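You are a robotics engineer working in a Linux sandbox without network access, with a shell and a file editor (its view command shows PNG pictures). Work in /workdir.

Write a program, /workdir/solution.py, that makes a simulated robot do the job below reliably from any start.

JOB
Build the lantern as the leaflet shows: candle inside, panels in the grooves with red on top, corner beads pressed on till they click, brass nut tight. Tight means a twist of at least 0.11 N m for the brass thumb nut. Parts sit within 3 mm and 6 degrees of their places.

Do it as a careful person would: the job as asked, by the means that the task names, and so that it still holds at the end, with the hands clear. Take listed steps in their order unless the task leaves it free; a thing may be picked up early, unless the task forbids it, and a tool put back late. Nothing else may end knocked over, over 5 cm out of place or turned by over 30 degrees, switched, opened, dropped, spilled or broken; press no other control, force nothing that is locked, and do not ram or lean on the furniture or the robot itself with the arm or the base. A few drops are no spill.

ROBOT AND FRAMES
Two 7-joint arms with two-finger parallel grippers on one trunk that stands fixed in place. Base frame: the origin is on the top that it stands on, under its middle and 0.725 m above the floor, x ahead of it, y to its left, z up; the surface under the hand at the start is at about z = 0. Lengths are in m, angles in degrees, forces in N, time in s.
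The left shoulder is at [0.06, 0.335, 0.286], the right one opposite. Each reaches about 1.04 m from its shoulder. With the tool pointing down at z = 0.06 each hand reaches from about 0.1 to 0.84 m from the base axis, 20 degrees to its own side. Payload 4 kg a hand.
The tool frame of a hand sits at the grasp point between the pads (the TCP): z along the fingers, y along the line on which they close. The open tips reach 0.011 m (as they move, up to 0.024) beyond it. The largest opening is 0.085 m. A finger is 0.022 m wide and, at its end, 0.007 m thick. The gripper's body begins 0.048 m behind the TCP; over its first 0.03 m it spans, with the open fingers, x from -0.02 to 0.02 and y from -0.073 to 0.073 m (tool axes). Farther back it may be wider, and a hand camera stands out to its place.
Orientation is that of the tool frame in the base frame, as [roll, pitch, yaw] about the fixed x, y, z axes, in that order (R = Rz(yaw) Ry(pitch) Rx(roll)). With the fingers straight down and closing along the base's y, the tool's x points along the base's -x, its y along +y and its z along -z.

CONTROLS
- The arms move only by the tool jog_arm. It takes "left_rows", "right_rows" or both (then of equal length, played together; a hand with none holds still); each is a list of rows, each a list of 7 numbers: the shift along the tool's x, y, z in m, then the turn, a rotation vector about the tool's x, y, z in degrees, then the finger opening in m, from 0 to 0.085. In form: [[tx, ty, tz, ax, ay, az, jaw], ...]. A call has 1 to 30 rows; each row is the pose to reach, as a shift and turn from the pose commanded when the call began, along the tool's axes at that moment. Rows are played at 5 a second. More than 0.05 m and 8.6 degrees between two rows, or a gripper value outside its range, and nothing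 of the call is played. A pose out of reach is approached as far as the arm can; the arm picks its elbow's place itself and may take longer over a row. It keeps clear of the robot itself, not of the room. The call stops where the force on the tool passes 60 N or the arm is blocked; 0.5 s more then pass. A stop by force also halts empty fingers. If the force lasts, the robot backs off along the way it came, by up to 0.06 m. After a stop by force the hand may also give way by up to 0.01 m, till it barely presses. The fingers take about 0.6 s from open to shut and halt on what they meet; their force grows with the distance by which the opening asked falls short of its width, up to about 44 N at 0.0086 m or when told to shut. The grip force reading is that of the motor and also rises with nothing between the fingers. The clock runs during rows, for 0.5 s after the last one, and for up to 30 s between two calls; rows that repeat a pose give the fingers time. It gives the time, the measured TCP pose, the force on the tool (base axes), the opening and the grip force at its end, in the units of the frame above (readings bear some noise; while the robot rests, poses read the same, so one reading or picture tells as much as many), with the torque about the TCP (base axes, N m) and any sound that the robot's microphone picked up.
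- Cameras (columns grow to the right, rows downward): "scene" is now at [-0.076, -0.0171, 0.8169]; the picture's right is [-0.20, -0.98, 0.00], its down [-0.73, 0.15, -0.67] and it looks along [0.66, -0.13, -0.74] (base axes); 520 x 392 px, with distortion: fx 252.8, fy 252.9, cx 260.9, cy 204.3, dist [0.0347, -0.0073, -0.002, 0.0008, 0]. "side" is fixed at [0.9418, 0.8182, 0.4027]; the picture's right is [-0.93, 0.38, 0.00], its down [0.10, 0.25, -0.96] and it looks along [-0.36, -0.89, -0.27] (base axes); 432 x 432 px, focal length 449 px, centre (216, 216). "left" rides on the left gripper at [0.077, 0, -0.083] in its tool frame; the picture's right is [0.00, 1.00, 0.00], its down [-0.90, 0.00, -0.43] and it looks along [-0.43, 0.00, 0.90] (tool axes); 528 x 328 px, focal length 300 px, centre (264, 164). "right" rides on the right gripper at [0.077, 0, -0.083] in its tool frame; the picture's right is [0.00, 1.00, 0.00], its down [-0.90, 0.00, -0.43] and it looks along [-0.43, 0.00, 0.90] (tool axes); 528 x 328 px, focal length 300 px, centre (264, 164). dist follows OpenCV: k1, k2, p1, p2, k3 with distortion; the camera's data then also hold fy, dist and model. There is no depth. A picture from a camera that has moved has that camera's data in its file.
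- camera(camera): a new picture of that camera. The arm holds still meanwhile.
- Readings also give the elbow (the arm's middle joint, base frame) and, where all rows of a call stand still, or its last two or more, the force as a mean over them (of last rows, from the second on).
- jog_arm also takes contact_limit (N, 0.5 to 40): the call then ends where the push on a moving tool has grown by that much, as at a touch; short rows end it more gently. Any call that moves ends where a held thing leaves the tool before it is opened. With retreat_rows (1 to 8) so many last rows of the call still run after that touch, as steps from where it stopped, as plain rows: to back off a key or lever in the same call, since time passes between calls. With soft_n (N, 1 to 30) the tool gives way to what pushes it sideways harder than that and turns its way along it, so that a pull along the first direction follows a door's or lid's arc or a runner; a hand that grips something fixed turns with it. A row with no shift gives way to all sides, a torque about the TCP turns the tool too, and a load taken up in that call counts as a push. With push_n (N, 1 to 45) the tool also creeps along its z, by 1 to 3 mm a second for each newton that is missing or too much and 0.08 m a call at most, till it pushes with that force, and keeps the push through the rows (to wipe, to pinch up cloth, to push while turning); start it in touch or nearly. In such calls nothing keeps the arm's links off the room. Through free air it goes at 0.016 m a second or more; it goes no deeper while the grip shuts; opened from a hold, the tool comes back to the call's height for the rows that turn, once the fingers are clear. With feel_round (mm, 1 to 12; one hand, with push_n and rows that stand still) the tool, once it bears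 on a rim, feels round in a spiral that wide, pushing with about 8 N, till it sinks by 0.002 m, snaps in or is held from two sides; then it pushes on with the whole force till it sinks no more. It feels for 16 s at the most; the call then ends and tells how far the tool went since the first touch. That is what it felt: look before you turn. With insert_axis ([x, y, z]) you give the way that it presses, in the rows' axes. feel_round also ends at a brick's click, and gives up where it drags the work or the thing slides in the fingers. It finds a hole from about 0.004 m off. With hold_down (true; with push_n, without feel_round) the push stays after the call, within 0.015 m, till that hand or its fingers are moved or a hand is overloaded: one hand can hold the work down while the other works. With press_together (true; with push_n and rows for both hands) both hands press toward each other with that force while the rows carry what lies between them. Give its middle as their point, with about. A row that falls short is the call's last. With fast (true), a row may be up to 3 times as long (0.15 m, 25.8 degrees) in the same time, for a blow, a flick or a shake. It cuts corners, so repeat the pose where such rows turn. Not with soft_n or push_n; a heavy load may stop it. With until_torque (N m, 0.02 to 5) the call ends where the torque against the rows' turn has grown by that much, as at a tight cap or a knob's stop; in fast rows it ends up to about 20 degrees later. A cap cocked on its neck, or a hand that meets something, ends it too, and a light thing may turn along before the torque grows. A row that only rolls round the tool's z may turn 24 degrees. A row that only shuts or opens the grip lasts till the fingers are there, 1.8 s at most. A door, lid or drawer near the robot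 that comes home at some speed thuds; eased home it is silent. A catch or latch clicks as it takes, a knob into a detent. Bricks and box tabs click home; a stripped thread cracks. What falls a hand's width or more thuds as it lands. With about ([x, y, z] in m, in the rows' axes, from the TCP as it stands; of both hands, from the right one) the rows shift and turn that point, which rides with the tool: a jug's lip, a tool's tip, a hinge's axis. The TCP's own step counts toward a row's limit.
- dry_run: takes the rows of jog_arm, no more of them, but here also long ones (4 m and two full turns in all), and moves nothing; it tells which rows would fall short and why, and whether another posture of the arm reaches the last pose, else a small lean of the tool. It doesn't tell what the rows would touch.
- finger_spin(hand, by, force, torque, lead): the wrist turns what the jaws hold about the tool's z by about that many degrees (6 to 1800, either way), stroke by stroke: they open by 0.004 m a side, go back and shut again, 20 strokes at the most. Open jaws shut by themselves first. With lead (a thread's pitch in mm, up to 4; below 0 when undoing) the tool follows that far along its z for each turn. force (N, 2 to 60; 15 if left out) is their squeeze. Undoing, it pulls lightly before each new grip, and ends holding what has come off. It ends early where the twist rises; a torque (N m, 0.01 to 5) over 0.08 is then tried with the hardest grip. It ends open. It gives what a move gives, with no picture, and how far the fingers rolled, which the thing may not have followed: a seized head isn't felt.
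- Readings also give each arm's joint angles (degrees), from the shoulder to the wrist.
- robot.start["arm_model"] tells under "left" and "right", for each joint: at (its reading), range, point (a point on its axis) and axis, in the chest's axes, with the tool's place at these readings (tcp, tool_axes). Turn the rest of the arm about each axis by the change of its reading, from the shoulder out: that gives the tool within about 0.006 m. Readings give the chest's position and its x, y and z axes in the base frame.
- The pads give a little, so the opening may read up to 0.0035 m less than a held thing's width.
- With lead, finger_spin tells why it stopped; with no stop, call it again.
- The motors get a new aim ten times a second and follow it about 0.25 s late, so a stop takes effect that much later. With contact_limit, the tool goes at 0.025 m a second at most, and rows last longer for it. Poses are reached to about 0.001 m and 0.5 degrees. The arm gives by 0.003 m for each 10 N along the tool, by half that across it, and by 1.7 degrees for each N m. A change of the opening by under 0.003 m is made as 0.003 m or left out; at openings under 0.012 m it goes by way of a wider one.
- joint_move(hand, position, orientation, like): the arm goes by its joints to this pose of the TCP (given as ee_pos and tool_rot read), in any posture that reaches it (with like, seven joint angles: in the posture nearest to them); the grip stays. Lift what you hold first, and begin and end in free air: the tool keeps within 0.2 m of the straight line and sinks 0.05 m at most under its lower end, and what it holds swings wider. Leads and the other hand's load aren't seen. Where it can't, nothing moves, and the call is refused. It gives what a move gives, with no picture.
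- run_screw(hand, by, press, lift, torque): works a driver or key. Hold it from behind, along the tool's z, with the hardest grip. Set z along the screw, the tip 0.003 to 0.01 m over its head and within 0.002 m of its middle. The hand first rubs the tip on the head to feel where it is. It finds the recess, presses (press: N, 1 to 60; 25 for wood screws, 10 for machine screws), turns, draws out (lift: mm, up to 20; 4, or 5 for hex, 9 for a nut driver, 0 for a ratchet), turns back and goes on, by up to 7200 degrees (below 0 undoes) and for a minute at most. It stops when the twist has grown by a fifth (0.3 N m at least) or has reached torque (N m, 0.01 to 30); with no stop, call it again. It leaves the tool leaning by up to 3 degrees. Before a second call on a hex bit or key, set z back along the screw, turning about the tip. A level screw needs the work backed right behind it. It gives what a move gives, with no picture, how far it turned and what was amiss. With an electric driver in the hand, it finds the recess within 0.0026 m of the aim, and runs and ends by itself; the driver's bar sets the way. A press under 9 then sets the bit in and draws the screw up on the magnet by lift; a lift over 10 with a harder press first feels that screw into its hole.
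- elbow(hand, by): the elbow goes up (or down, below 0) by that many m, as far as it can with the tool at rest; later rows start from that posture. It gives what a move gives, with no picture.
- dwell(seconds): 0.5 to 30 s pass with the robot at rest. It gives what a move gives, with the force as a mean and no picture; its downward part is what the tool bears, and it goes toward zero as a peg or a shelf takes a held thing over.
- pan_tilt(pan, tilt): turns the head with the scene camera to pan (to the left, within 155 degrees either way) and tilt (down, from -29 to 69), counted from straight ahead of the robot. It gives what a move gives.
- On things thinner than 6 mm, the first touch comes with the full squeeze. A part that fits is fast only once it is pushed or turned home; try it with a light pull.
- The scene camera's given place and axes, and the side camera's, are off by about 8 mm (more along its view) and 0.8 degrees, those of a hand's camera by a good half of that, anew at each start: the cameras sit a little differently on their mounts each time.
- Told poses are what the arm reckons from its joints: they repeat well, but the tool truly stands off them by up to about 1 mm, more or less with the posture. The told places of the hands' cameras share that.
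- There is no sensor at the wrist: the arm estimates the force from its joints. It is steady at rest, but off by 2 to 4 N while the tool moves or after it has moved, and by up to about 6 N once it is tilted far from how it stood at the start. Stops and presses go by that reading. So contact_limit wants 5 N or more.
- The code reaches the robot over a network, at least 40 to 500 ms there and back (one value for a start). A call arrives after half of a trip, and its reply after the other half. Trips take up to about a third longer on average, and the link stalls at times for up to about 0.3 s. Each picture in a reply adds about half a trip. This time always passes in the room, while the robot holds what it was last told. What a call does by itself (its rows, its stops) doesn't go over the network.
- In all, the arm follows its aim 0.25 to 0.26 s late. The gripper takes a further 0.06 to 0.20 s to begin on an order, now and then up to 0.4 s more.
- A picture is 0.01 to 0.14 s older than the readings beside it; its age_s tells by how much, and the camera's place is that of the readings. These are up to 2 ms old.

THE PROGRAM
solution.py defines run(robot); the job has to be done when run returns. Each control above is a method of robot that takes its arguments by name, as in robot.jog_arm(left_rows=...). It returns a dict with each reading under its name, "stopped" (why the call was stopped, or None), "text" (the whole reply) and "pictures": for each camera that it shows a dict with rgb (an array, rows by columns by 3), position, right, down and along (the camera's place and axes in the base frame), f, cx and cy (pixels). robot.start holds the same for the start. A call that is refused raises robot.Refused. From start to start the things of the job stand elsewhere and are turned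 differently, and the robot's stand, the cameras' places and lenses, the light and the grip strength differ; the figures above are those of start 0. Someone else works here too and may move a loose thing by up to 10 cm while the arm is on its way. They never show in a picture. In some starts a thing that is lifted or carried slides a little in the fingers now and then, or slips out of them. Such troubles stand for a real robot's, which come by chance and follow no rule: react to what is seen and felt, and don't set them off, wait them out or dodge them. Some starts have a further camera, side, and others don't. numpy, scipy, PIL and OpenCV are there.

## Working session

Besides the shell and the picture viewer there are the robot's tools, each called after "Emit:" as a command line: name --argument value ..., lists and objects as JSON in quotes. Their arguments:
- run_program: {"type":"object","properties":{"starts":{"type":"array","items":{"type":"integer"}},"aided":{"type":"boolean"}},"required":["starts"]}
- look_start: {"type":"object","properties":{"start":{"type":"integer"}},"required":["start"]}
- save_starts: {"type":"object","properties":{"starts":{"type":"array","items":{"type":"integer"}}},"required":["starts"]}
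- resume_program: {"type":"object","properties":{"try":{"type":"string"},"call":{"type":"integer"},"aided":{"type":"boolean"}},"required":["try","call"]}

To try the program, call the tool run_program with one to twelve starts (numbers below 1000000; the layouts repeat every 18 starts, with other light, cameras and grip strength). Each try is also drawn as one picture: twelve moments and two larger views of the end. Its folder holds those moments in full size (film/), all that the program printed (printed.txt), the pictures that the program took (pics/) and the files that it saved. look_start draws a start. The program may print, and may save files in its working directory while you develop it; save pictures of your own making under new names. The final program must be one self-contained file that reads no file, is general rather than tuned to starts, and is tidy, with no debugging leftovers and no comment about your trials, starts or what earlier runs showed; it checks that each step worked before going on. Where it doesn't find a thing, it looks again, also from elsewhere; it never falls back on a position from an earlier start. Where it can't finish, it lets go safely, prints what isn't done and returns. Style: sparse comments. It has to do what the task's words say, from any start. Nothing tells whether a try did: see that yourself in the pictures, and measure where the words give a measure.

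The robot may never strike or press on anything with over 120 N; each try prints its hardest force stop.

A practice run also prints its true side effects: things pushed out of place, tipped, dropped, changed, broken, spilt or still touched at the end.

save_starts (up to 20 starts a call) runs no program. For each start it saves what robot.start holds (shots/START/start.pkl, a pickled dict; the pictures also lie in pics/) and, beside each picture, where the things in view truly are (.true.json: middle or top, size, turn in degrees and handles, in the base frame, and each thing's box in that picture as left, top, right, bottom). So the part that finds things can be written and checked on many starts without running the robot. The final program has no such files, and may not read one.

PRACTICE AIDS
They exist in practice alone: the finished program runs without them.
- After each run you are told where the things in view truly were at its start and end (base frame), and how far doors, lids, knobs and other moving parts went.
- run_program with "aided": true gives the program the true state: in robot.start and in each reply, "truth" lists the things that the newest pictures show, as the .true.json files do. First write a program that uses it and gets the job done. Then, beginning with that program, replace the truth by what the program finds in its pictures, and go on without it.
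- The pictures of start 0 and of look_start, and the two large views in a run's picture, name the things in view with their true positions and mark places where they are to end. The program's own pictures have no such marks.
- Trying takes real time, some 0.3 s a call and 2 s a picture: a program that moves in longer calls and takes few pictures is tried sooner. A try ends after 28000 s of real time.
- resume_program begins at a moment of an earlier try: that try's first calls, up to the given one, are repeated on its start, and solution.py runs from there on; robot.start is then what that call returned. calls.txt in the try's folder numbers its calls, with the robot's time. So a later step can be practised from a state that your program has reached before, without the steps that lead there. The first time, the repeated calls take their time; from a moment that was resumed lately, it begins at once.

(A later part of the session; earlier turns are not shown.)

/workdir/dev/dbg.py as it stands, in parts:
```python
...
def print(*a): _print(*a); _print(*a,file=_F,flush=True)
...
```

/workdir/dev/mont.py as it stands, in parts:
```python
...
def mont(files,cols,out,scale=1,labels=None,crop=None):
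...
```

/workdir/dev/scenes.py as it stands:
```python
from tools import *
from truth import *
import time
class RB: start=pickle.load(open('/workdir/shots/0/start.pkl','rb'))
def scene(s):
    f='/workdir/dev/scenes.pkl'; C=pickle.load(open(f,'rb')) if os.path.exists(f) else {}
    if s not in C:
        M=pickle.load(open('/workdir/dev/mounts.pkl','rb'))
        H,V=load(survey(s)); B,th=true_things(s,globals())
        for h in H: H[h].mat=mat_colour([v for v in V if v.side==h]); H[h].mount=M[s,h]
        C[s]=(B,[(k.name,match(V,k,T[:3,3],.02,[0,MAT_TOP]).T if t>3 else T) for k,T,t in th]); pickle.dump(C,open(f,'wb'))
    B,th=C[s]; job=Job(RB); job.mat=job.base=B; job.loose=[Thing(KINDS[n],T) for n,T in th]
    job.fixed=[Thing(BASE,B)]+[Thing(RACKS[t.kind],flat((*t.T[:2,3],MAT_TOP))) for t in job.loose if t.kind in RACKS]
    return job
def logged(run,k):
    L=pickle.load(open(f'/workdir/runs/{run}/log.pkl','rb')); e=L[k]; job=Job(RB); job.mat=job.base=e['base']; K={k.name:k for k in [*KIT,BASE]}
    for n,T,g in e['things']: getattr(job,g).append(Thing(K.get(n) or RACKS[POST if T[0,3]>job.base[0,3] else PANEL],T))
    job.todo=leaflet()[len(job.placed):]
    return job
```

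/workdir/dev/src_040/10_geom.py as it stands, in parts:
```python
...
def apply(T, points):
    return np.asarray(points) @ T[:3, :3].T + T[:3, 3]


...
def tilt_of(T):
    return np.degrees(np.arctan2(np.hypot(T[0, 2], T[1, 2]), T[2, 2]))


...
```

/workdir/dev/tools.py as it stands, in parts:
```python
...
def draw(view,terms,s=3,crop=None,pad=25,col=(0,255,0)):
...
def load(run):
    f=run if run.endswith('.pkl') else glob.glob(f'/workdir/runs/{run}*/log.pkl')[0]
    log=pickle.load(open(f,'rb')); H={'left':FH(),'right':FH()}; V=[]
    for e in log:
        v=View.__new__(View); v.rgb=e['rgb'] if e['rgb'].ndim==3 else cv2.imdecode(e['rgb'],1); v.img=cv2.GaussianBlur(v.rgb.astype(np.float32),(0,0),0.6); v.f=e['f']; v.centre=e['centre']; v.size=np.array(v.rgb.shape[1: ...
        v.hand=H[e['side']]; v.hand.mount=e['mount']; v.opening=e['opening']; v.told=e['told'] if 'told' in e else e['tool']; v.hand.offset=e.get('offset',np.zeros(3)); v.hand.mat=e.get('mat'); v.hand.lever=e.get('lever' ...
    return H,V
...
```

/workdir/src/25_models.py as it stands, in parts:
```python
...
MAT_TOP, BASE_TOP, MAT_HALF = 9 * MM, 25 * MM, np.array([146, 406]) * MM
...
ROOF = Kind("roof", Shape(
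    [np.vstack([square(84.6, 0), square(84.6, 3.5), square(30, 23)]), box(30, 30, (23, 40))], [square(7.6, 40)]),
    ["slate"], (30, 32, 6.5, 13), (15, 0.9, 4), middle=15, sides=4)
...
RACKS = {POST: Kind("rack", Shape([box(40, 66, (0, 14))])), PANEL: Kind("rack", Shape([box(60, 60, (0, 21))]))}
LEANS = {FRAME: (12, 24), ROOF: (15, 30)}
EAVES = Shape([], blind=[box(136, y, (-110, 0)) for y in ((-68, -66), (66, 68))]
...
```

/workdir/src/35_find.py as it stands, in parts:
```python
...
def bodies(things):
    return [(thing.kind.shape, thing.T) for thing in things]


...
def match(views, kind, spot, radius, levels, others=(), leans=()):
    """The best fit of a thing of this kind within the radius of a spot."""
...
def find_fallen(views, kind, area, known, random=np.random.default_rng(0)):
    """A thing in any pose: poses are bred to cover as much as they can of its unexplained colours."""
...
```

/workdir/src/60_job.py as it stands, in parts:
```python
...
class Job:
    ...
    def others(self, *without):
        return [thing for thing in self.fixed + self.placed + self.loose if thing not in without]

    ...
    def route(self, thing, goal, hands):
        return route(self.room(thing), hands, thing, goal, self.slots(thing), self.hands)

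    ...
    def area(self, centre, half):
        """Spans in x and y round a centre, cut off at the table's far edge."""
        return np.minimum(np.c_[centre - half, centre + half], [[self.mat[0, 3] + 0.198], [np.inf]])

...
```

```bash
cd /workdir; sed -n 1,345p src/60_job.py
```

```text
# ---------------------------------------------------------------- the job

KIT = {FRAME: 1, ROOF: 1, PANEL: 4, POST: 4, CANDLE: 1, BEAD: 4, NUT: 1}
TWIST, PITCH = 0.2, 1 * MM


class Step:
    """A part's place, seen from the base; with `aside`, a place on the mat for that very thing."""

    def __init__(self, kind, place, aside=None):
        self.kind, self.place, self.aside, self.tries = kind, place, aside, 0


def leaflet():
    at = lambda kind, x, y, z, yaw=0: Step(kind, flat(np.array([x, y, z]) * MM, yaw))
    return [at(CANDLE, 0, 0, 0), *(at(POST, *c, 0) for c in CORNERS),
            *(at(PANEL, *side) for side in ((0, -52, 0), (52, 0, 0, 90), (-52, 0, 0, 90), (0, 52, 0))),
            at(FRAME, 0, 0, 110), *(at(BEAD, *c, 120) for c in CORNERS), at(ROOF, 0, 0, 120), at(NUT, 0, 0, 160)]


def height_of(thing):
    z = apply(thing.T, thing.kind.shape.points)[:, 2]
    return z.min(), z.max()


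def misfit(thing, goal):
    """How far a part is off its place where it is held, as a shift and an angle."""
    kind, off = thing.kind, inv(goal) @ thing.T
    yaw = abs(wrap(yaw_of(off), 360 / kind.sides)) if kind.sides else 0
    return apply(off, Z * kind.hold) - Z * kind.hold, max(tilt_of(off), yaw)


def in_place(thing, goal):
    off, angle = misfit(thing, goal)
    return np.hypot(*off[:2]) < 2.8 * MM and abs(off[2]) < 3.5 * MM and angle < 5


def on_its_way(thing, goal):
    """Whether a part is partly in its place already."""
    off, angle = misfit(thing, goal)
    return np.hypot(*off[:2]) < 2.5 * MM and off[2] < thing.kind.stroke and angle < 15


def likeliest(centre, missed, kind):
    """The spot most likely over the hole, given where the part came to rest before and how far up."""
    span = np.arange(-24, 25) * min(kind.play / 2, 0.2 * MM)
    grid = centre + np.stack(np.meshgrid(span, span, 0), -1).reshape(-1, 3)
    odds = (1 + ((grid - centre) ** 2).sum(1) / (1.4 * MM) ** 2) ** -2
    if missed:
        apart = grid[:, None, :2] - np.array(missed)[:, :2]
        odds *= (1 - 0.7 * np.exp(-0.5 * (apart ** 2).sum(2) / kind.play ** 2)).prod(1)
        if kind is POST:
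            # The peg is chamfered, so it sinks the deeper the nearer it is to the hole.
            level = np.array(missed)[:, 2] - np.minimum(np.abs(apart).max(2), 2.1 * MM)
            odds *= ((1 + ((level - level.mean(1, keepdims=True)) / (1.2 * MM)) ** 2) ** -2).prod(1)
    return grid[odds.argmax()]


def persist(action, attempts=4):
    """Calls the action with the number of the attempt until it meets no trouble."""
    for attempt in range(attempts - 1):
        try:
            return action(attempt)
        except Trouble as trouble:
            print(f"{trouble}; looking again")
    return action(attempts - 1)


class Job:
    def __init__(self, robot):
        self.robot = robot
        self.hands = [Hand(robot, "left"), Hand(robot, "right")]
        self.active, self.base, self.mat = self.hands[0], None, None
        self.fixed, self.loose, self.placed = [], [], []
        self.todo, self.troubled = leaflet(), False

    def others(self, *without):
        return [thing for thing in self.fixed + self.placed + self.loose if thing not in without]

    def room(self, *without):
        return Room(self.mat, self.others(*without))

    def slots(self, thing):
        """The poses of the rack's slots that no other thing takes up."""
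        return [rack.T for rack in self.fixed if rack.kind is RACKS[PANEL]
                and all(other is thing or np.hypot(*(other.middle - rack.middle)[:2]) > 0.03 for other in self.loose)]

    def route(self, thing, goal, hands):
        return route(self.room(thing), hands, thing, goal, self.slots(thing), self.hands)

    # ------------------------------------------------------------ moving about

    def overhead(self, hand, target):
        """Goes to a high pose by a high path."""
        up = hand.within_reach(shift(z=max(0.33 - hand.aim[2, 3], 0)) @ hand.aim, hand.aim[:3, 3], 0.014)
        hand.swing(up, hand.within_reach(target, target[:3, 3], 0.014), jaw=0.085)

    def park(self, hand):
        hand.unwind()
        self.overhead(hand, down((0.5, 0.5 * hand.sign, 0.33), 180))

    def use(self, hand):
        if self.active is not hand:
            self.park(self.active)
        self.active = hand
        hand.unwind()

    def travel(self, hand, target, jaw=None):
        """Up, across at the least height that clears everything, and down."""
        self.use(hand)
        room = self.room(hand.load)
        openings = np.linspace(hand.opening, hand.opening if jaw is None else jaw, 3)
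        parts = [(gripper(opening), np.eye(4)) for opening in {round(opening / MM) for opening in openings}]
        if hand.load:
            parts += [(hand.load.kind.shape, shift(z=slid) @ hand.held) for slid in (0, hand.load.kind.slack)]
        foot = max((apply(T, shape.points) for shape, T in parts), key=lambda points: points[:, 2].max())
        foot = Z * foot[:, 2].max()
        bottom = lambda T: min(apply(T @ P, shape.points)[:, 2].min() for shape, P in parts)
        reachable = lambda T: hand.within_reach(T, apply(T, foot))
        far = np.hypot(*(target - hand.aim)[:2, 3]) > 0.06
        most_lean = 10 if abs(hand.heading(target) - hand.heading(hand.aim)) > 20 else 25 if far else 180
        for height in np.arange(0.085 if far else 0.025, 0.26, 0.012):
            first, last = (shift(z=max(height - bottom(T), 0)) @ T for T in (hand.aim, target))
            level = [down(T[:3, 3], yaw_of(T @ FLIP)) for T in (first, last) if tilt_of(T @ FLIP) > most_lean]
            across = list(map(reachable, hand.track(first, *level, last, step=0.02)))
            if all(bottom(T) > 0.02 and room.clearance(shape, T @ P) > 0.012 for T in across for shape, P in parts):
                break
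        hand.swing(*map(reachable, hand.track(hand.aim, first, *level, last, target, step=0.04)[1:] or [target]), jaw=jaw)

    # ------------------------------------------------------------ looking

    def survey(self, hand, stations):
        self.use(hand)
        views = []
        for x, y, lean in stations:
            self.overhead(hand, down((x, y, 0.31), 180, lean))
            views.append(hand.look())
        return views

    def sweep_table(self, hand, row):
        x, lean = ((0.56, 20), (0.46, 14), (0.6, 30))[row % 3]
        ys = (0.46, 0.26, 0.06) if hand.sign > 0 else (-0.42, -0.2, 0.02)
        return self.survey(hand, [(x, y + 0.07 * hand.sign * (row % 2), lean) for y in ys])

    def look_over(self, spot):
        x, y = np.clip(spot[0], 0.52, 0.6), spot[1]
        return self.survey(self.active, [(x, y - 0.09, 20), (x - 0.12, y, 25), (x, y + 0.09, 20)])

    def viewpoint(self, hand, room, target, yaw, lean=0.0, distance=0.16):
        """The nearest free pose from which the hand's camera sees the target, or None."""
        T = down((0, 0, 0), yaw, lean)
        eye, ray = apply(T, MOUNT[:3, 3]), (T @ MOUNT)[:3, :3] @ unit(np.array([0, -0.05, 1]))
        for d in np.arange(distance, 0.37, 0.02):
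            P = hand.within_reach(pose(target - eye - ray * d) @ T, target, 0.024)
            if np.isfinite(room.cost(hand, P, 0.085, 0.085, 0, 0.016)) and P[2, 3] > 0.085:
                return P
        return None

    def calibrate(self, hand, row):
        """Finds the base, then fits it and the camera's mount to views from all round; returns the first views."""
        views = self.sweep_table(hand, row)
        hand.mat, hand.mount, guess = mat_colour(views), MOUNT, self.base
        if guess is None or row:
            found = [thing for view in views for thing in find([view], BASE, ((0.3, 0.8), (-0.4, 0.4)), [], [MAT_TOP])
                     if thing.score > 0.6 and thing.fit.count > 80]
            if not found and guess is None:
                raise Trouble("the base was not found")
            for thing in sorted(found, key=lambda thing: thing.score)[-1:]:
                guess = flat((*thing.T[:2, 3], BASE_TOP), wrap(yaw_of(thing.T), 90))
        room, ahead = Room(guess, [Thing(BASE, guess)]), hand.bearing(guess) + 180
        for yaw, lean, distance in ((0, 0, 0.25), (60, 18, 0.27), (120, -10, 0.22), (60, -12, 0.3),
                                    (-60, 18, 0.23), (-120, 0, 0.27), (-60, -15, 0.23)):
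            T = self.viewpoint(hand, room, guess[:3, 3], ahead + yaw * hand.sign, lean, distance)
            if T is not None:
                hand.swing(hand.within_reach(shift(z=max(0.16 - T[2, 3], 0)) @ T, T[:3, 3], 0.014))
                views.append(hand.look())
        hand.align(views)

        def scene(x):
            hand.mount = MOUNT @ nudge(x[:6])
            return [(view, BASE.shape, pose(x[6:9]) @ guess @ turn(Z, np.degrees(x[9])), ()) for view in views]

        fit = Fit(scene, [0.005] * 3 + [0.015] * 3 + [0.008, 0.008, 0.0004, 0.04], (16, 12, 8, 5, 3, 2, 2))
        if fit.quality < 0.55:
            raise Trouble(f"the {hand.side} camera could not be checked against the base")
        hand.base = scene(fit.x)[0][2]
        self.base = flat((*hand.base[:2, 3], BASE_TOP), yaw_of(hand.base))
        note('cal', hand.side, fit.quality, len(views), hand.base[:3, 3] * 1e3, yaw_of(hand.base), fit.x[:6] * 1e3, hand.offset * 1e3, hand.lever * 1e3)
        return views[:3]

    def area(self, centre, half):
        """Spans in x and y round a centre, cut off at the table's far edge."""
        return np.minimum(np.c_[centre - half, centre + half], [[self.mat[0, 3] + 0.198], [np.inf]])

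    def take_stock(self, views, least):
        """Adds the parts that are not yet known; tells whether all are."""
        missing = lambda kind: KIT[kind] - sum(thing.kind is kind for thing in self.others())
        for margin, kind in itertools.product((0.015, 0.13), KIT):
            area = self.area(self.mat[:2, 3], MAT_HALF + margin)
            if self.troubled and missing(kind):
                thing = find_fallen(views, kind, area, self.others())
                note("fallen", kind.name, thing.score, thing.middle * 1e3, tilt_of(thing.T))
                self.loose += [thing] * bool(thing.score > least - 0.05 and self.apart(thing))
            levels = [MAT_TOP + 2 * MM * (kind is POST)] if kind in RACKS else [0, MAT_TOP]
            doubt = 0.12 * (kind is POST and not self.troubled)
            self.loose += find(views, kind, area, self.others(), levels, missing(kind), least - doubt)
        return not any(map(missing, KIT))

    def apart(self, thing):
        return all(np.linalg.norm(thing.middle - other.middle) > 0.012 for other in self.loose + self.placed)

    def search_table(self, views=(), first_row=0):
        views = list(views)
        for row in range(first_row, 4):
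            if views and self.take_stock(views, 0.6 - 0.05 * row):
                return
            views = views[-6:] + [view for hand in sorted(self.hands, key=lambda hand: hand is not self.active)
                                  for view in self.sweep_table(hand, row)]
        self.take_stock(views, 0.45)

    def prepare(self):
        left, right = self.hands
        views = persist(functools.partial(self.calibrate, right)) + persist(functools.partial(self.calibrate, left))
        self.base = flat((*(left.base + right.base)[:2, 3] / 2, BASE_TOP), (yaw_of(left.base) + yaw_of(right.base)) / 2)
        for hand in self.hands:
            hand.bias = (hand.base - self.base)[:3, 3]
            hand.at, hand.aim = pose(-hand.bias) @ hand.at, pose(-hand.bias) @ hand.aim
        self.mat, self.fixed = self.base, [Thing(BASE, self.base)]
        persist(lambda attempt: self.search_table(views, 1))
        self.fixed += [Thing(RACKS[thing.kind], flat((*thing.T[:2, 3], MAT_TOP), yaw_of(self.base)))
                       for thing in self.loose if thing.kind in RACKS]

    def look_round(self, hand, thing, yaw):
        """Views of a thing from different sides."""
        room, others = self.room(), bodies(self.others(thing))
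        count, distance = (3, 0.2) if thing.fallen else (2, 0.16)
        target = thing.middle if thing.fallen else apply(thing.T, Z * (thing.kind.middle + thing.kind.hold) / 2)
        crown, options = apply(thing.T, thing.kind.shape.cloud), {}
        crown = crown[crown[:, 2] > crown[:, 2].max() - (0.04 if thing.fallen else 5 * MM)]
        for offset in (45, -45, 20, -20, 75, -75, 105, -105, 135, -135, 180):
            if len(options) < count and all(abs(wrap(offset - taken)) >= 55 for taken in options):
                T = self.viewpoint(hand, room, target, yaw + offset, distance=distance)
                if T is not None and hidden(apply(T, MOUNT[:3, 3]), crown, others).mean() < (0.6 if thing.fallen else 0.3):
                    options[offset] = T
        if not options:
            raise Trouble(f"there is no clear view of the {thing.kind.name}")
        views = []
        for T in sorted(options.values(), key=lambda T: abs(hand.heading(T) - hand.heading(hand.aim))):
            self.travel(hand, T, 0.085)
            views.append(hand.look())
        return views

    def measure(self, thing, views, anew):
        """The thing as these views show it, near where it is thought to be."""
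        kind, others = thing.kind, bodies(self.others(thing))
        fits = [refine(views, kind, thing.T, others, reaches)
                for reaches in [(6, 4, 3, 2, 2), (3, 2, 2)] + [(14, 10, 7, 5, 3, 2, 2)] * (kind is PANEL)]
        doubtful = max(fit.score for fit in fits) < 0.55
        if anew or doubtful:
            level = height_of(thing)[0]
            levels = [0, MAT_TOP] + [level] * int(level > MAT_TOP + MM)
            fits.append(match(views, kind, thing.middle, 0.012, levels, others))
        if thing.fallen and anew:
            fits.append(find_fallen(views, kind, self.area(thing.middle[:2], 0.12), self.others(thing)))
        best = max(fits, key=lambda fit: fit.score)
        if not kind.sides and tilt_of(best.T) < 14:
            upright = refine(views, kind, pose(best.middle - Z * kind.middle), others, spread=(0.004, 1e-4))
            on_edge = len(set(self.room().floor(apply(best.T, kind.shape.points)))) > 1
            if upright.score > best.score - (0.03 if on_edge else 0.12):
                best = upright
        note("seen", kind.name, round(best.score, 2), best.middle * 1e3, tilt_of(best.T), [round(h.mean(), 2) for h in best.fit.hits if len(h)])
        return best

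    def follow_base(self, views):
        """Takes the plans along if the base has moved."""
        base = self.fixed[0]
        seen = refine(views, BASE, self.base, bodies(self.others(base)), (6, 4, 3, 2, 2))
        if seen.score < 0.55:
            seen = match(views, BASE, self.base[:3, 3], 0.11, [MAT_TOP], bodies(self.loose))
        now = flat((*seen.T[:2, 3], BASE_TOP), yaw_of(self.base) + wrap(yaw_of(seen.T) - yaw_of(self.base), 90))
        note("base", seen.score, seen.fit.count, (now - self.base)[:2, 3] * 1e3, yaw_of(now) - yaw_of(self.base))
        if seen.score > 0.5 and (gap(now, self.base) > 1.5 * MM or angle_between(now, self.base) > 1.5):
            for thing in (base, *self.placed):
                thing.T = now @ inv(self.base) @ thing.T
            self.base = now

    def search_lantern(self, views, kind, goal):
        """Looks for a lost part in its place and on top of the lantern."""
        others, top = bodies(self.others()), apply(self.base, 0.12 * Z)
        landed = refine(views, kind, goal, others)
        if landed.score < 0.6 and goal[2, 3] > 0.1:
            levels = goal[2, 3] + np.array([-0.01, 0, 0.01, 0.022]) if kind in LEANS else top[2:]
            landed = match(views, kind, top, 0.07, levels, others, LEANS.get(kind, ()))
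        note("landed", landed.score, landed.middle * 1e3, tilt_of(landed.T))
        if landed.score > 0.6 and self.apart(landed):
            self.loose.append(landed)

    def review(self, step):
        """After a trouble: checks the lantern so far, and finds what was lost."""
        lost = [thing for thing in self.loose if thing.lost_at is not None]
        views = self.look_over(self.base[:3, 3])
        for thing in lost:
            if np.hypot(*(thing.lost_at - self.base[:3, 3])[:2]) > 0.1:
                views += self.look_over(thing.lost_at)
        self.loose = [thing for thing in self.loose if thing not in lost]
        self.follow_base(views)
        if any(thing.kind is step.kind for thing in lost):
            self.search_lantern(views, step.kind, self.base @ step.place)
        self.search_table(views)
        for thing in [thing for thing in self.placed[::-1] if thing.kind in RACKS and step.kind in (*RACKS, FRAME)]:
            seen = refine(views, thing.kind, thing.T, bodies(self.others(thing)), (3, 2, 2))
            note("check", thing.kind.name, seen.score, seen.fit.count)
            if seen.fit.count > 30 and seen.score < 0.3:
                self.placed.remove(thing)
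                self.loose.append(thing)
                self.todo.insert(0, Step(thing.kind, inv(self.base) @ thing.T))

    def measure_load(self, hand):
        """Sees how the thing now sits in the fingers."""
        kind, view = hand.load.kind, hand.look()
        pivot, sag = shift(z=tip(kind.width) - 0.012), inv(hand.at)[:3, :3] @ -Z
        others = bodies(self.others(hand.load))

        def held(x, slid):
            return (pose(sag * (slid[0] + x[0]) + np.cross(Y, sag) * slid[1])
                    @ pivot @ nudge(x[1:]) @ inv(pivot) @ hand.held)

        spread = [3 * MM, 0.7 * MM, 0.15 * MM, 0.2 * MM, 0.002, 0.03 if kind.sides else 0.01, 0.002]
        asides = (0, -3 * MM, 3 * MM, -6 * MM, 6 * MM) if hand.load.fallen else (0,)
        fits = {slid: Fit(lambda x: [(view, kind.shape, view.tool @ held(x, slid), others)], spread, (6, 4, 3, 2))
                for slid in itertools.product(np.arange(-3 * MM, kind.slack + MM, 3 * MM), asides)}
        # A thing slides down in the fingers rather than up.
        doubt = lambda slid, sunk: min(4 * np.hypot(sunk, slid[1]), 0.05) + 25 * max(-sunk - 0.5 * MM, 0)
        slid = max(fits, key=lambda slid: fits[slid].quality - doubt(slid, slid[0] + fits[slid].x[0]))
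        note("load", kind.name, *slid, fits[slid].x * 1e3, [round(f.quality, 2) for k, f in fits.items() if k[1] == slid[1]], fits[slid].count)
        if fits[slid].quality > 0.4:
            hand.held = held(fits[slid].x, slid)

    # ------------------------------------------------------------ handling

    def clear_of(self, thing, T, opening):
        """The tool pose drawn back till the fingertips are clear of the thing."""
        way = thing.way_out(T)
```

```bash
cd /workdir; sed -n 346,700p src/60_job.py; cat dev/main.py; cat dev/dbg.py
```

```text
        top = (apply(thing.T, thing.kind.shape.points) @ way).max()
        tips = (apply(T, gripper(round(opening / MM)).solids[0]) @ way).min()
        return pose(way * (top + 0.012 - tips)) @ T

    def grip(self, thing, move, views):
        """Closes the fingers on the thing after a last look; tells whether it was still there."""
        kind, hand, way = thing.kind, move.hand, [*move.scoop, move.start @ move.grasp]
        self.travel(hand, hand.within_reach(self.clear_of(thing, way[0], move.opening), thing.middle), move.opening)
        seen = self.measure(thing, views + [hand.look()], anew=False)
        last = seen.fit.hits[-1]
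        if last.sum() < 0.3 * len(last) - 2 or np.linalg.norm(seen.middle - thing.middle) > 2.5 * MM:
            return False
        change = seen.T @ inv(thing.T) if kind.sides else pose(seen.middle - thing.middle)
        (first, *rest), thing.T = [change @ T for T in way], seen.T
        for rack in self.fixed:
            if rack.kind is RACKS.get(kind) and gap(rack.T, thing.T) < 0.008:
                rack.T = flat((*thing.T[:2, 3], MAT_TOP), yaw_of(rack.T))
        if hand.move(pose(thing.way_out(first) * 3 * MM) @ first, step=0.004, contact_limit=7):
            raise Trouble(f"the fingers met something at the {kind.name}")
        hand.go(first)
        hand.settle(first, Z * tip(kind.width))
        if rest:
            self.scoop(hand, *rest)
        off = inv(hand.at) @ hand.aim
        hand.move(jaw=0)
        if abs(hand.opening - kind.width) > 2 * MM:
            raise Trouble(f"the {kind.name} is not gripped right")
        hand.load, hand.held = thing, shift(off[0, 3], 0, off[2, 3]) @ turn(Y, rotvec(off)[1]) @ inv(move.grasp)
        return True

    def scoop(self, hand, under, raised):
        """Gets the lower fingertip as far under a panel's edge as it can, pinches the edge and raises it."""
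        sunk = shift(z=min(self.lower(hand, hand.aim, MM, 3 * MM) + 0.4 * MM, 0))
        hand.move(sunk @ under, step=2 * MM, contact_limit=7)
        hand.move(jaw=0, rest=1)
        note("scoop", sunk[2, 3] * 1e3, hand.opening * 1e3)
        hand.go(raised, step=0.005)

    def push(self, thing):
        """Pushes a lying panel towards the mat's edge, where a finger gets under it."""
        price, push = plan_push(self.room(thing), self.hands, thing.T, self.slots(thing))
        if np.isinf(price):
            raise Trouble("no grasp reaches the panel")
        hand, first, way = push
        self.travel(hand, shift(z=0.012) @ first, 0)
        hand.settle(shift(z=0.012) @ first, Z * tip(0))
        start = shift(z=self.lower(hand, first, 1.5 * MM, 0.006)) @ first
        hand.move(pose(unit(way[:3, 3]) * 4 * MM) @ way @ start, step=0.004, contact_limit=8)
        moved = (hand.at - first)[:3, 3] * (1, 1, 0)
        thing.T = pose(moved - unit(moved) * 4 * MM) @ thing.T
        hand.go(pose(0.03 * Z - unit(moved) * 4 * MM) @ hand.aim, step=0.01)

    def lower(self, hand, target, step=MM, over=1.5 * MM):
        """Feels its way down to the target; returns how far above it the hand ends."""
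        hand.move(shift(z=-over) @ target, step=step, contact_limit=6.5)
        return hand.at[2, 3] - target[2, 3]

    def slot_panel(self, hand, goal):
        """Stands the panel on the posts' tops to level it in the fingers. Then one bottom corner goes into its
        groove and guides the other into the opposite one. Tells whether the panel went in."""
        perch = goal @ shift(0, 6.2 * MM, PANEL.stroke) @ inv(hand.held)
        hand.go(hand.within_reach(shift(z=(hand.aim - perch)[2, 3]) @ perch, apply(goal, Z * PANEL.stroke)))
        left = self.lower(hand, perch, 1.5 * MM, 0.008)
        note("perch", left * 1e3)
        if left < -6 * MM:
            return False
        hand.held = hand.held @ shift(z=-left)
        tool = lambda x, z, roll: (goal @ shift(0.0465 + x * MM, 0, PANEL.stroke + z * MM) @ turn(Y, roll)
                                   @ shift(-0.0465) @ inv(hand.held))
        hand.go(shift(z=0.005) @ hand.aim, tool(-1.7, 4, 4))
        hand.settle(tool(-1.7, 4, 4), hand.held[:3, 3])
        way = (-1.7, -3.3, 4), (1.1, -3.3, 4), (1.1, -3.5, 2.7), (1.1, -4, 1.5), (1.1, -5, 0.7), (1.1, -6, 0), (0, -10, 0)
        if not hand.move(*(tool(*corner) for corner in way), step=MM, contact_limit=6.5):
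            hand.move(tool(0, -104, 0), step=0.004, contact_limit=8)
        left = hand.at[2, 3] - tool(0, -110, 0)[2, 3]
        if left < 0.008:
            left = self.lower(hand, tool(0, -110, 0))
        note("left", "panel", left * 1e3)
        return left < PANEL.rest

    def feel_for_hole(self, hand, goal, missed):
        """Lowers the load lightly at one likely spot after another; tells whether it went in."""
        kind = hand.load.kind
        self.measure_load(hand)
        for _ in range(6 if missed else 2):
            target = pose(likeliest(hand.knack * (kind is POST), missed, kind)) @ goal @ inv(hand.held)
            above = shift(z=kind.stroke + 3 * MM) @ target
            if hand.move(above, step=0.004, contact_limit=6.5):
                return False
            hand.settle(above, hand.held[:3, 3], min(1.2 * kind.play, 0.65 * MM))
            left = self.lower(hand, target, over=0.005)
            if left < -0.004:
                raise Trouble(f"nothing bears the {kind.name} at its place")
            spot = (apply(hand.at, hand.held[:3, 3]) - goal[:3, 3]) * (1, 1, 0)
            note("left", kind.name, spot[:2] * 1e3, left * 1e3)
            if left < kind.rest or any(hand.at[2, 3] < height - 0.75 * kind.stroke for *_, height in missed):
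                hand.knack += 0.6 * (spot - hand.knack) * (kind is POST)
                return True
            missed.append(spot + Z * hand.at[2, 3])
            hand.go(shift(z=max(kind.stroke + 3 * MM - left, 2.5 * MM)) @ hand.aim, step=0.004)
        return False

    def insert(self, hand, goal):
        kind, missed = hand.load.kind, []
        self.travel(hand, shift(z=kind.stroke + 0.011 + kind.slack) @ goal @ inv(hand.held))
        for _ in range(9 if kind is POST else 3):
            if self.slot_panel(hand, goal) if kind is PANEL else self.feel_for_hole(hand, goal, missed):
                return
            hand.go(shift(z=max(goal[2, 3] + kind.stroke - (hand.aim @ hand.held)[2, 3], 0) + 0.01) @ hand.aim, step=0.01)
        raise Trouble(f"the {kind.name} does not go into its place")

    def press(self, hand, bead, goal, yaw):
        """Presses on a bead with the shut fingertips till it clicks, making up for the arm's sideways give."""
        top = goal[:3, 3] + Z * 0.02
        target = hand.within_reach(down(top + Z * tip(0), yaw), top)
        self.travel(hand, shift(z=0.012) @ target, 0)
        hand.settle(shift(z=0.012) @ target, Z * tip(0))
        left = self.lower(hand, target, 1.5 * MM)
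        for _ in range(14):
            if hand.clicks or hand.force[2] > 34 or not -0.003 < left < 0.008:
                break
            drift = (apply(hand.at, Z * tip(0)) - top) * (1, 1, 0)
            hand.move(pose(-drift - 2 * MM * Z) @ hand.aim, step=2.5 * MM)
            left = hand.at[2, 3] - target[2, 3]
        note("pressed", hand.clicks, left * 1e3, hand.force)
        # A bead that bears the whole press at its final height has clicked before; a pull would lift the lantern.
        bead.fast, bead.presses = hand.clicks > 0 or hand.force[2] > 28 and left < 2.5 * MM, bead.presses + 1
        hand.go(shift(z=0.015) @ target, step=0.005)

    def tighten(self, hand, goal):
        """Spins the nut down, going back onto its axis between the calls; tells whether it is tight."""
        seat = goal[:3, 3] + Z * hand.held[2, 3]
        hand.load, left = None, hand.at[2, 3] - seat[2]
        for _ in range(7):
            stopped = hand.order("finger_spin", hand=hand.side, by=720, force=15, torque=TWIST, lead=PITCH / MM)
            hand.aim, left = hand.at.copy(), max(left - PITCH * hand.reply["fingers rolled"] / 360, 0)
            centred = down(seat + Z * left, yaw_of(hand.at @ FLIP) + 40 * bool(stopped))
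            hand.go(centred, jaw=NUT.width + 0.014)
            hand.settle(centred, np.zeros(3))
            if stopped and self.try_twist(hand) > TWIST - 0.03:
                return True
        return False

    def try_twist(self, hand):
        """Turns the nut on with a firm grip; returns the twist that it held against."""
        idle, opening = hand.twist, hand.jaw
        hand.move(jaw=0, rest=2)
        for _ in range(10):
            hand.move(hand.aim @ turn(Z, 2), rest=2)
            if hand.twist - idle > TWIST:
                break
        firm = hand.twist
        hand.move(jaw=opening, rest=2)
        note("twist", idle, firm, hand.twist)
        return firm - max(idle, hand.twist)

    def set_down(self, hand, place):
        kind = hand.load.kind
        self.travel(hand, shift(z=0.022 + kind.slack) @ place @ inv(hand.held))
        if kind is PANEL:
            return self.rack_panel(hand, place @ inv(hand.held))
        self.measure_load(hand)
        above = shift(z=0.015) @ place @ inv(hand.held)
        if not hand.move(above, step=0.004, contact_limit=6.5):
            hand.settle(above, hand.held[:3, 3])
            self.lower(hand, place @ inv(hand.held), 2 * MM, 0.5 * MM)

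    def rack_panel(self, hand, target):
        """Feels to either side for the slot, one end first, till the panel sinks deeper than the rack's top lets it."""
        foot = (target @ hand.held @ shift(z=PANEL.middle))[:3, 3] * (1, 1, 0) + Z * MAT_TOP
        across, top, height = target[:3, 1], None, 0.05
        tipped = pose(foot) @ turn(across, 5) @ pose(-foot) @ target
        for aside in sorted(np.arange(-8, 9) * 0.7, key=abs) + sorted(np.arange(-3.5, 4) * 0.7, key=abs):
            trial = pose(across * aside * MM) @ tipped
            above = shift(z=height) @ trial
            hand.go(shift(z=above[2, 3] - hand.aim[2, 3]) @ hand.aim, above, step=0.005)
            hand.settle(above, apply(inv(target), foot), 0.4 * MM)
            left = self.lower(hand, trial, 2 * MM, 0.008)
            note("left", "rack", aside, left * 1e3)
            if left < (top or 0.028) - 0.008:
                self.lower(hand, pose(across * aside * MM) @ target, MM, 0.005)
                return
            top, height = left, left + 0.004

    def release(self, hand, thing, opening):
        hand.load, thing.T = None, hand.at @ hand.held
        hand.move(jaw=opening, rest=1)
        T = self.clear_of(thing, hand.aim, opening)
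        hand.go(hand.within_reach(T, apply(T, Z * tip(opening))), step=0.015)

    def carry(self, thing, move, fit):
        """Takes the gripped thing to the move's end, fits it there if asked, and lets go."""
        kind, hand, move.hand.clicks = thing.kind, move.hand, 0
        note("move", kind.name, hand.side, move.final, fit, round(move.cost, 1))
        if fit and kind is NUT and on_its_way(thing, move.goal):
            self.lower(hand, move.goal @ inv(hand.held))
        else:
            hand.refuge = move.goal if thing.fallen and kind is PANEL and not fit else thing.T
            hand.go(pose(thing.way_out(hand.aim) * 0.028) @ hand.aim, step=0.01)
            (self.insert if fit else self.set_down)(hand, move.goal)
        if fit and kind is NUT:
            thing.fast = self.tighten(hand, move.goal)
        self.release(hand, thing, move.opening)
        if fit:
            thing.T = move.goal
        if fit and kind is BEAD:
            thing.presses = 0
            self.press(hand, thing, move.goal, yaw_of(hand.aim @ FLIP))

    def recover(self):
        """Gets the hand empty and clear; a load goes back to where it was taken."""
        hand = self.active
        hand.move(rest=3)
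        if gap(hand.at, hand.aim) > 8 * MM or angle_between(hand.at, hand.aim) > 3:
            hand.aim = hand.at.copy()
        try:
            if hand.load:
                hand.move(shift(z=hand.load.kind.stroke + 0.011) @ hand.aim, step=0.01)
                self.set_down(hand, hand.refuge)
        except Trouble:
            if hand.load:
                self.lower(hand, shift(z=-hand.aim[2, 3]) @ hand.aim, 0.004)
        if hand.load:
            self.release(hand, hand.load, hand.load.kind.width + 0.012)
        else:
            hand.move(jaw=min(hand.opening + 0.012, 0.085), rest=1)
            hand.move(shift(z=0.05) @ hand.aim, step=0.015)

    # ------------------------------------------------------------ the steps

    def nearest(self, kind, goal):
        if not any(thing.kind is kind for thing in self.loose):
            self.search_table()
        things = [thing for thing in self.loose if thing.kind is kind]
        if not things:
            raise Stuck(f"no {kind.name} was found")
        return min(things, key=lambda thing: (thing.blocked, gap(thing.T, goal)))

    def advance(self, thing, goal, fit):
        """Looks at a part and tells whether it is in its place; if not, moves it on."""
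        kind, hand, yaw = thing.kind, self.active, yaw_of(self.active.aim @ FLIP)
        if kind is BEAD and thing.fast:
            return True
        arrived = in_place if fit else lambda thing, goal: gap(thing.T, goal) < 0.015 and tilt_of(thing.T) < 10
        there = arrived(thing, goal)
        first = None if there else self.route(thing, goal, self.hands)
        if first:
            hand, yaw = first.hand, yaw_of(first.start @ first.grasp @ FLIP)
        views = self.look_round(hand, thing, yaw)
        seen = self.measure(thing, views, anew=not there)
        if seen.score < 0.45:
            thing.lost_at = thing.middle
            raise Trouble(f"the {kind.name} is not where it was")
        thing.T = seen.T
        if arrived(thing, goal) and (thing.fast or not fit or kind not in (BEAD, NUT)):
            note("placed", kind.name, (seen.T - goal)[:3, 3] * 1e3, misfit(thing, goal)[0] * 1e3, misfit(thing, goal)[1])
            return True
        if there and fit and not arrived(thing, goal):
            raise Trouble(f"the {kind.name} does not sit right")
        if thing.fast:
            raise Stuck(f"the {kind.name} is fast but not in its place")
        if fit and kind is BEAD and on_its_way(thing, goal) and thing.presses < 3:
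            hand.clicks = 0
            self.press(hand, thing, goal, yaw)
            return False
        move = self.route(thing, goal, [hand]) or self.route(thing, goal, self.hands)
        thing.blocked = move is None
        if thing.blocked and kind is PANEL and thing.fallen:
            self.push(thing)
            thing.blocked = False
            return False
        if thing.blocked:
            raise Trouble(f"no grasp reaches the {kind.name}")
        try:
            if move.hand is hand and self.grip(thing, move, views):
                self.carry(thing, move, fit and move.final)
        except Trouble:
            hand.shunned += [move.start @ move.grasp, move.goal @ move.grasp] * (thing.lost_at is None)
            raise
        return False

    def work(self, steps):
        """Does the steps in their order; each is done once its part is seen in its place."""
        while steps:
            step = steps[0]
            step.tries += 1
            if step.tries > 28:
                raise Stuck(f"the {step.kind.name} could not be put in its place")
            try:
                goal = self.base @ step.place
                if self.troubled:
                    self.recover()
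                    self.review(step)
                    self.troubled = False
                elif step.aside:
                    if step.aside not in self.loose or self.advance(step.aside, goal, fit=False):
                        steps.pop(0)
                elif self.advance(thing := self.nearest(step.kind, goal), goal, fit=True):
                    thing.T = goal
                    self.loose.remove(thing)
                    self.placed.append(thing)
                    steps.pop(0)
            except Trouble as trouble:
                print(f"{trouble}; looking again")
                self.troubled = True

    def make_room(self):
        """Moves small parts away from where the lantern would later be in the hand's way."""
        lantern = [Thing(step.kind, self.base @ step.place) for step in self.todo if step.kind in (POST, PANEL, FRAME)]
        for thing in [thing for thing in self.loose if thing.kind in (BEAD, ROOF, NUT)]:
            later = Room(self.mat, self.others(thing) + lantern)
            now, then = (plan(room, self.hands, thing.kind, thing.T, thing.T, SLANTED) for room in (self.room(thing), later))
            if now and (then is None or then.cost > now.cost + 2.5):
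                for spot in later.free_spots(thing.middle, thing.kind.radius)[:1]:
                    self.work([Step(thing.kind, inv(self.base) @ resting(thing.kind, spot), aside=thing)])

    def build(self):
        self.prepare()
        self.make_room()
        self.work(self.todo)

    def finish(self):
        try:
            if self.active.load:
                self.recover()
            self.park(self.active)
        except Trouble as trouble:
            print(trouble)
        if self.todo:
            print("not done:", ", ".join(step.kind.name for step in self.todo))


def run(robot):
    job = Job(robot)
    try:
        job.build()
    except (Trouble, Stuck) as trouble:
        print(trouble)
    job.finish()

import pickle as _pk, sys as _sys
np.set_printoptions(precision=1,suppress=True,linewidth=200)
LOG=[]; _F=open('trace.txt','w'); _N=[0]; _JOB=[]
_print=print
def print(*a): _print(*a); _print(*a,file=_F,flush=True)
def note(*a): _print(f"#{_N[0]} v{len(LOG)-1}",*[round(float(x),3) if isinstance(x,float) else [round(float(q),2) for q in x] if isinstance(x,list) else x for x in a],file=_F,flush=True)
def _swivel(r,side):
    S=np.array([.06,.335*(1 if side=='left' else -1),.286]); T=pose(r[side+'_ee_pos'],Rotation.from_euler('xyz',r[side+'_tool_rot'],degrees=True).as_matrix())
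    l=unit(apply(T,-WRIST*Z)-S); e=np.array(r[side+'_elbow'])-S; up=unit(Z-l*l[2]); return np.degrees(np.arctan2(e@np.cross(up,l),e@up))
def _brief(r,side):
    known=('hardest','stops so','t:','left_','right_','chest','head','left joints','right joints')
    extra=[l for l in r['text'].split('\n') if not l.startswith(known)]; extra=[l.split('; the commanded')[0].replace('the force on the tool changed by as much as was asked','touch') for l in extra]
    return f"t{r['t']} {side[0]} at {np.round(np.array(r[side+'_ee_pos'])*1e3,1).tolist()} {r[side+'_tool_rot']} F{r[side+'_contact_force']} o{r[side+'_opening']*1e3:.1f} j{np.round(r[side+'_joint angles']).astype(int).tolist()} sw{_swivel(r,side):.0f} ez{r[side+'_elbow'][2]:.2f} {extra or ''}".replace(', ',',')
class _Robot:
    def __init__(s,r): s.r=r; s.start=r.start; s.Refused=r.Refused
    def __getattr__(s,n):
        def f(**k):
            o=getattr(s.r,n)(**k); _N[0]+=1
            if n!='camera':
                side=k.get('hand') or ('left' if 'left_rows' in k else 'right'); rows=k.get(side+'_rows',())
                _print(f'  .{_N[0]}',n if n!='jog_arm' else len(rows),_brief(o,side),{a:b for a,b in k.items() if 'rows' not in a} or '',file=_F,flush=True)
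            return o
        return f
_look=Hand.look
def _l(self,*a,**k):
    v=_look(self,*a,**k); j=_JOB[0] if _JOB else None
    LOG.append(dict(side=self.side,rgb=v.rgb,told=v.told,offset=self.offset.copy(),lever=self.lever.copy(),bias=self.bias.copy(),opening=v.opening,f=v.f,centre=v.centre,mount=self.mount.copy(),t=self.reply['t'],at=self.at.copy(),mat=self.mat,call=_N[0],
        held=(self.load.kind.name,self.held.copy()) if self.load else None,base=j and j.base,
        things=j and [(t.kind.name,t.T.copy(),g) for g,l in (('fixed',j.fixed),('loose',j.loose),('placed',j.placed)) for t in l]))
    return v
Hand.look=_l
_init=Job.__init__
def _i(s,r): _init(s,r); _JOB.append(s)
Job.__init__=_i
_run=run
def run(robot):
    try: _run(_Robot(robot))
    finally:
        for e in LOG: e['rgb']=cv2.imencode('.png',e['rgb'])[1]
        _pk.dump(LOG,open('log.pkl','wb'))
```

```bash
cd /workdir; sed -i 's/^LEANS = {FRAME: (12, 24), ROOF: (15, 30)}/LEANS = {FRAME: (12, 24), ROOF: (15, 30, 45)}/' src/25_models.py; cd dev; head -20 tools.py; cat > p8.py <<'E'
from scenes import *
job=logged('047_start93',5); H,V=load('047_start93'); views=V[3:6]
print([t.kind.name for t in job.loose],[t.kind.name for t in job.todo and job.todo])
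job.loose=[t for t in job.loose if t.kind is not ROOF]; goal=job.base@job.todo[0].place; others=bodies(job.others()); 
print(job.base[:3,3])
for leans in (15,30),(15,30,45),(15,30,45,60):
  t0=time.time()
  l=match(views,ROOF,apply(job.base,.12*Z),.07,goal[2,3]+np.array([-.01,0,.01,.022]),others,leans); print(leans,l.score,l.middle*1e3,tilt_of(l.T),time.time()-t0)
job.loose.append(l)
p=job.route(l,goal,job.hands); print(p and (p.cost,p.final))
E
python3 p8.py
```

```text
import sys,glob,pickle,os
sys.path.insert(0,'/workdir/dev')
from mont import mont
for _f in sorted(glob.glob('/workdir/src/[1-8]*.py')): exec(compile(open(_f).read(),_f,'exec'))
np.set_printoptions(precision=2,suppress=True,linewidth=200)
class FH:
    def __init__(s): s.offset=np.zeros(3); s.lever=np.zeros(3); s.bias=np.zeros(3); s.mount=MOUNT.copy(); s.opening=0.085
def load_old(f):
    H={'left':FH(),'right':FH()}; log=pickle.load(open(f,'rb')); V=[]
    for h in H:
        d=[e['o'][h+'_ee_pos']-View(e['cam'],H[h]).tool[:3,3] for e in log if e['side']==h]
        if d: H[h].offset=np.mean(d,0)
    for e in log:
        h=H[e['side']]; h.opening=e['o'][e['side']+'_opening']; v=View(e['cam'],h); v.tag=e['tag']; v.side=e['side']; V.append(v)
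    return H,V
def draw(view,terms,s=3,crop=None,pad=25,col=(0,255,0)):
    im=cv2.resize(view.rgb[:,:,::-1],None,fx=s,fy=s,interpolation=cv2.INTER_CUBIC); U=[]
    for t in terms:
        sh,T=t[:2]
        P,N,rim=outline(view,sh,T,spacing=3); P=P[view.shows(apply(T,P),t[2] if len(t)>2 else ())]; uv=view.project(apply(T,P)); U.append(uv)
['roof', 'nut'] ['roof', 'nut']
[0.5  0.02 0.03]
(15, 30) 0.32671124937458174 [494.16 -15.57 172.25] 18.9833343995914 15.329164266586304
(15, 30, 45) 0.3986874526453208 [496.95  -9.35 187.73] 52.626539741588616 21.484012365341187
(15, 30, 45, 60) 0.586809587512456 [496.95  -8.93 189.53] 60.209857319633635 28.18289351463318
(np.float64(1.717188321246095), True)
```

```bash
cd /workdir; sed -i 's/^LEANS = {FRAME: (12, 24), ROOF: (15, 30, 45)}/LEANS = {FRAME: (12, 24), ROOF: (15, 30, 45, 60)}/' src/25_models.py; cd dev; sed -n 20,60p tools.py; cat > p8.py <<'E'
from scenes import *
job=logged('047_start93',5); H,V=load('047_start93'); views=V[3:6]
job.loose=[t for t in job.loose if t.kind is not ROOF]; goal=job.base@job.todo[0].place; others=bodies(job.others()); 
t0=time.time()
l=find_fallen(views,ROOF,job.area(job.mat[:2,3],MAT_HALF+.015),job.others()); print(l.score,l.middle*1e3,tilt_of(l.T),time.time()-t0,[round(h.mean(),2) for h in l.fit.hits])
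l2=match(views,ROOF,apply(job.base,.12*Z),.07,goal[2,3]+np.array([-.01,0,.01,.022]),others,LEANS[ROOF]); print(l2.score,l2.middle*1e3,tilt_of(l2.T),[round(h.mean(),2) for h in l2.fit.hits])
ims=[draw(v,[(ROOF.shape,x.T,others)],s=3,crop=True) for x in (l,l2) for v in views]
mont(ims,'/workdir/v/a.png',3) if 0 else None
h=max(i.shape[0] for i in ims); w=max(i.shape[1] for i in ims)
ims=[cv2.copyMakeBorder(i,0,h-i.shape[0],0,w-i.shape[1],0) for i in ims]
cv2.imwrite('/workdir/v/a.png',np.vstack([np.hstack(ims[:3]),np.hstack(ims[3:])]))
E
python3 p8.py
```

```text
        P,N,rim=outline(view,sh,T,spacing=3); P=P[view.shows(apply(T,P),t[2] if len(t)>2 else ())]; uv=view.project(apply(T,P)); U.append(uv)
        for q in uv: cv2.circle(im,tuple(np.round(((q+.5)*s-.5)*16).astype(int)),14,col,-1,cv2.LINE_AA,4)
    if crop=='auto':
        U=np.vstack(U); crop=(*np.maximum(U.min(0)-pad,0).astype(int),*(U.max(0)+pad).astype(int)) if len(U) else None
    if crop is not None: im=im[crop[1]*s:crop[3]*s,crop[0]*s:crop[2]*s]
    return np.ascontiguousarray(im)
def scan(make,p,terms,keys,step=0.3,reach=2,rounds=3):
    """coordinate fit of shape parameters; terms(shape)->[(view,shape,T,others)]"""
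    def cost(q):
        sh=make(q); c=[];w=[]
        for v,s,T,o in terms(sh):
            P,N,rim=outline(v,s,T,spacing=2); k=v.shows(apply(T,P),o); P,N,rim=P[k],N[k],rim[k]; uv=v.project(apply(T,P))
            off,tr=find_edges(v,s,uv,N,rim,reach); c.append(tr*np.exp(-.5*(off/.8)**2))
        c=np.concatenate(c); return c.mean()
    for r in range(rounds):
        for k in keys:
            ds=np.array([-2,-1,0,1,2])*step; cs=[cost({**p,k:p[k]+d}) for d in ds]
            a=np.polyfit(ds,cs,2); d=np.clip(-a[1]/2/a[0],ds[0],ds[-1]) if a[0]<0 else ds[np.argmax(cs)]
            p[k]=round(float(p[k]+d),2)
    return cost(p)
def load(run):
    f=run if run.endswith('.pkl') else glob.glob(f'/workdir/runs/{run}*/log.pkl')[0]
    log=pickle.load(open(f,'rb')); H={'left':FH(),'right':FH()}; V=[]
    for e in log:
        v=View.__new__(View); v.rgb=e['rgb'] if e['rgb'].ndim==3 else cv2.imdecode(e['rgb'],1); v.img=cv2.GaussianBlur(v.rgb.astype(np.float32),(0,0),0.6); v.f=e['f']; v.centre=e['centre']; v.size=np.array(v.rgb.shape[1::-1])
        v.hand=H[e['side']]; v.hand.mount=e['mount']; v.opening=e['opening']; v.told=e['told'] if 'told' in e else e['tool']; v.hand.offset=e.get('offset',np.zeros(3)); v.hand.mat=e.get('mat'); v.hand.lever=e.get('lever',np.zeros(3)); v.reading=e['at'][:3,3]+e.get('bias',0); v.hand.bias=e.get('bias',np.zeros(3)); v.side=e['side']; v.t=e['t']; v.e=e; V.append(v)
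    return H,V
def bgr(v): return v.rgb[:,:,::-1].copy()
def note(*a): print(*a)
KINDS={k.name:k for k in KIT}; KINDS['base']=BASE
def things_at(v):
    out=[]
    for n,T,g in v.e['things']:
        k=KINDS.get(n) or (RACKS[POST] if T[0,3]>v.e['base'][0,3] else RACKS[PANEL]); t=Thing(k,T); t.group=g; out.append(t)
    return out
0.28007692673725626 [500.8    5.13 198.08] 17.09061430171909 11.740695714950562 [np.float64(0.43), np.float64(0.23), np.float64(0.19)]
0.586809587512456 [496.95  -8.93 189.53] 60.209857319633635 [np.float64(0.6), np.float64(0.59), np.float64(0.6)]Traceback (most recent call last):
  File "/workdir/dev/p8.py", line 7, in <module>
    ims=[draw(v,[(ROOF.shape,x.T,others)],s=3,crop=True) for x in (l,l2) for v in views]
         ~~~~^^^^^^^^^^^^^^^^^^^^^^^^^^^^^^^^^^^^^^^^^^^
  File "/workdir/dev/tools.py", line 24, in draw
    if crop is not None: im=im[crop[1]*s:crop[3]*s,crop[0]*s:crop[2]*s]
                               ~~~~^^^
TypeError: 'bool' object is not subscriptable
```

View /workdir/v/a.png

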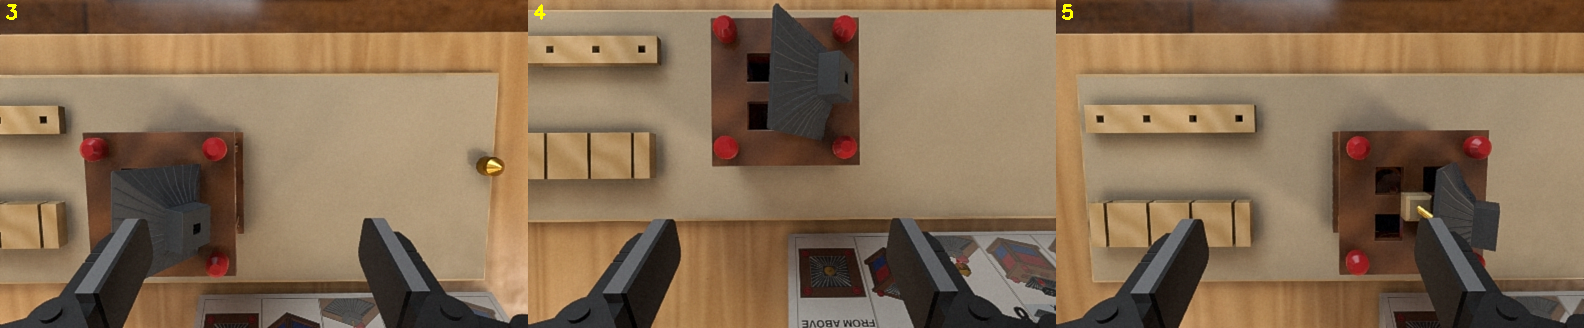

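```bash
cd /workdir/dev; sed -i "s/crop=True/crop='auto'/; s/s=3,crop/s=4,crop/; s/for x in (l,l2) for v in views/for x in (l2,) for v in views/; s/^cv2.imwrite.*/cv2.imwrite('\/workdir\/v\/a.png',np.hstack(ims))/; /^l=find_fallen/d" p8.py; python3 p8.py
```

```text
0.586809587512456 [496.95  -8.93 189.53] 60.209857319633635 [np.float64(0.6), np.float64(0.59), np.float64(0.6)]
```

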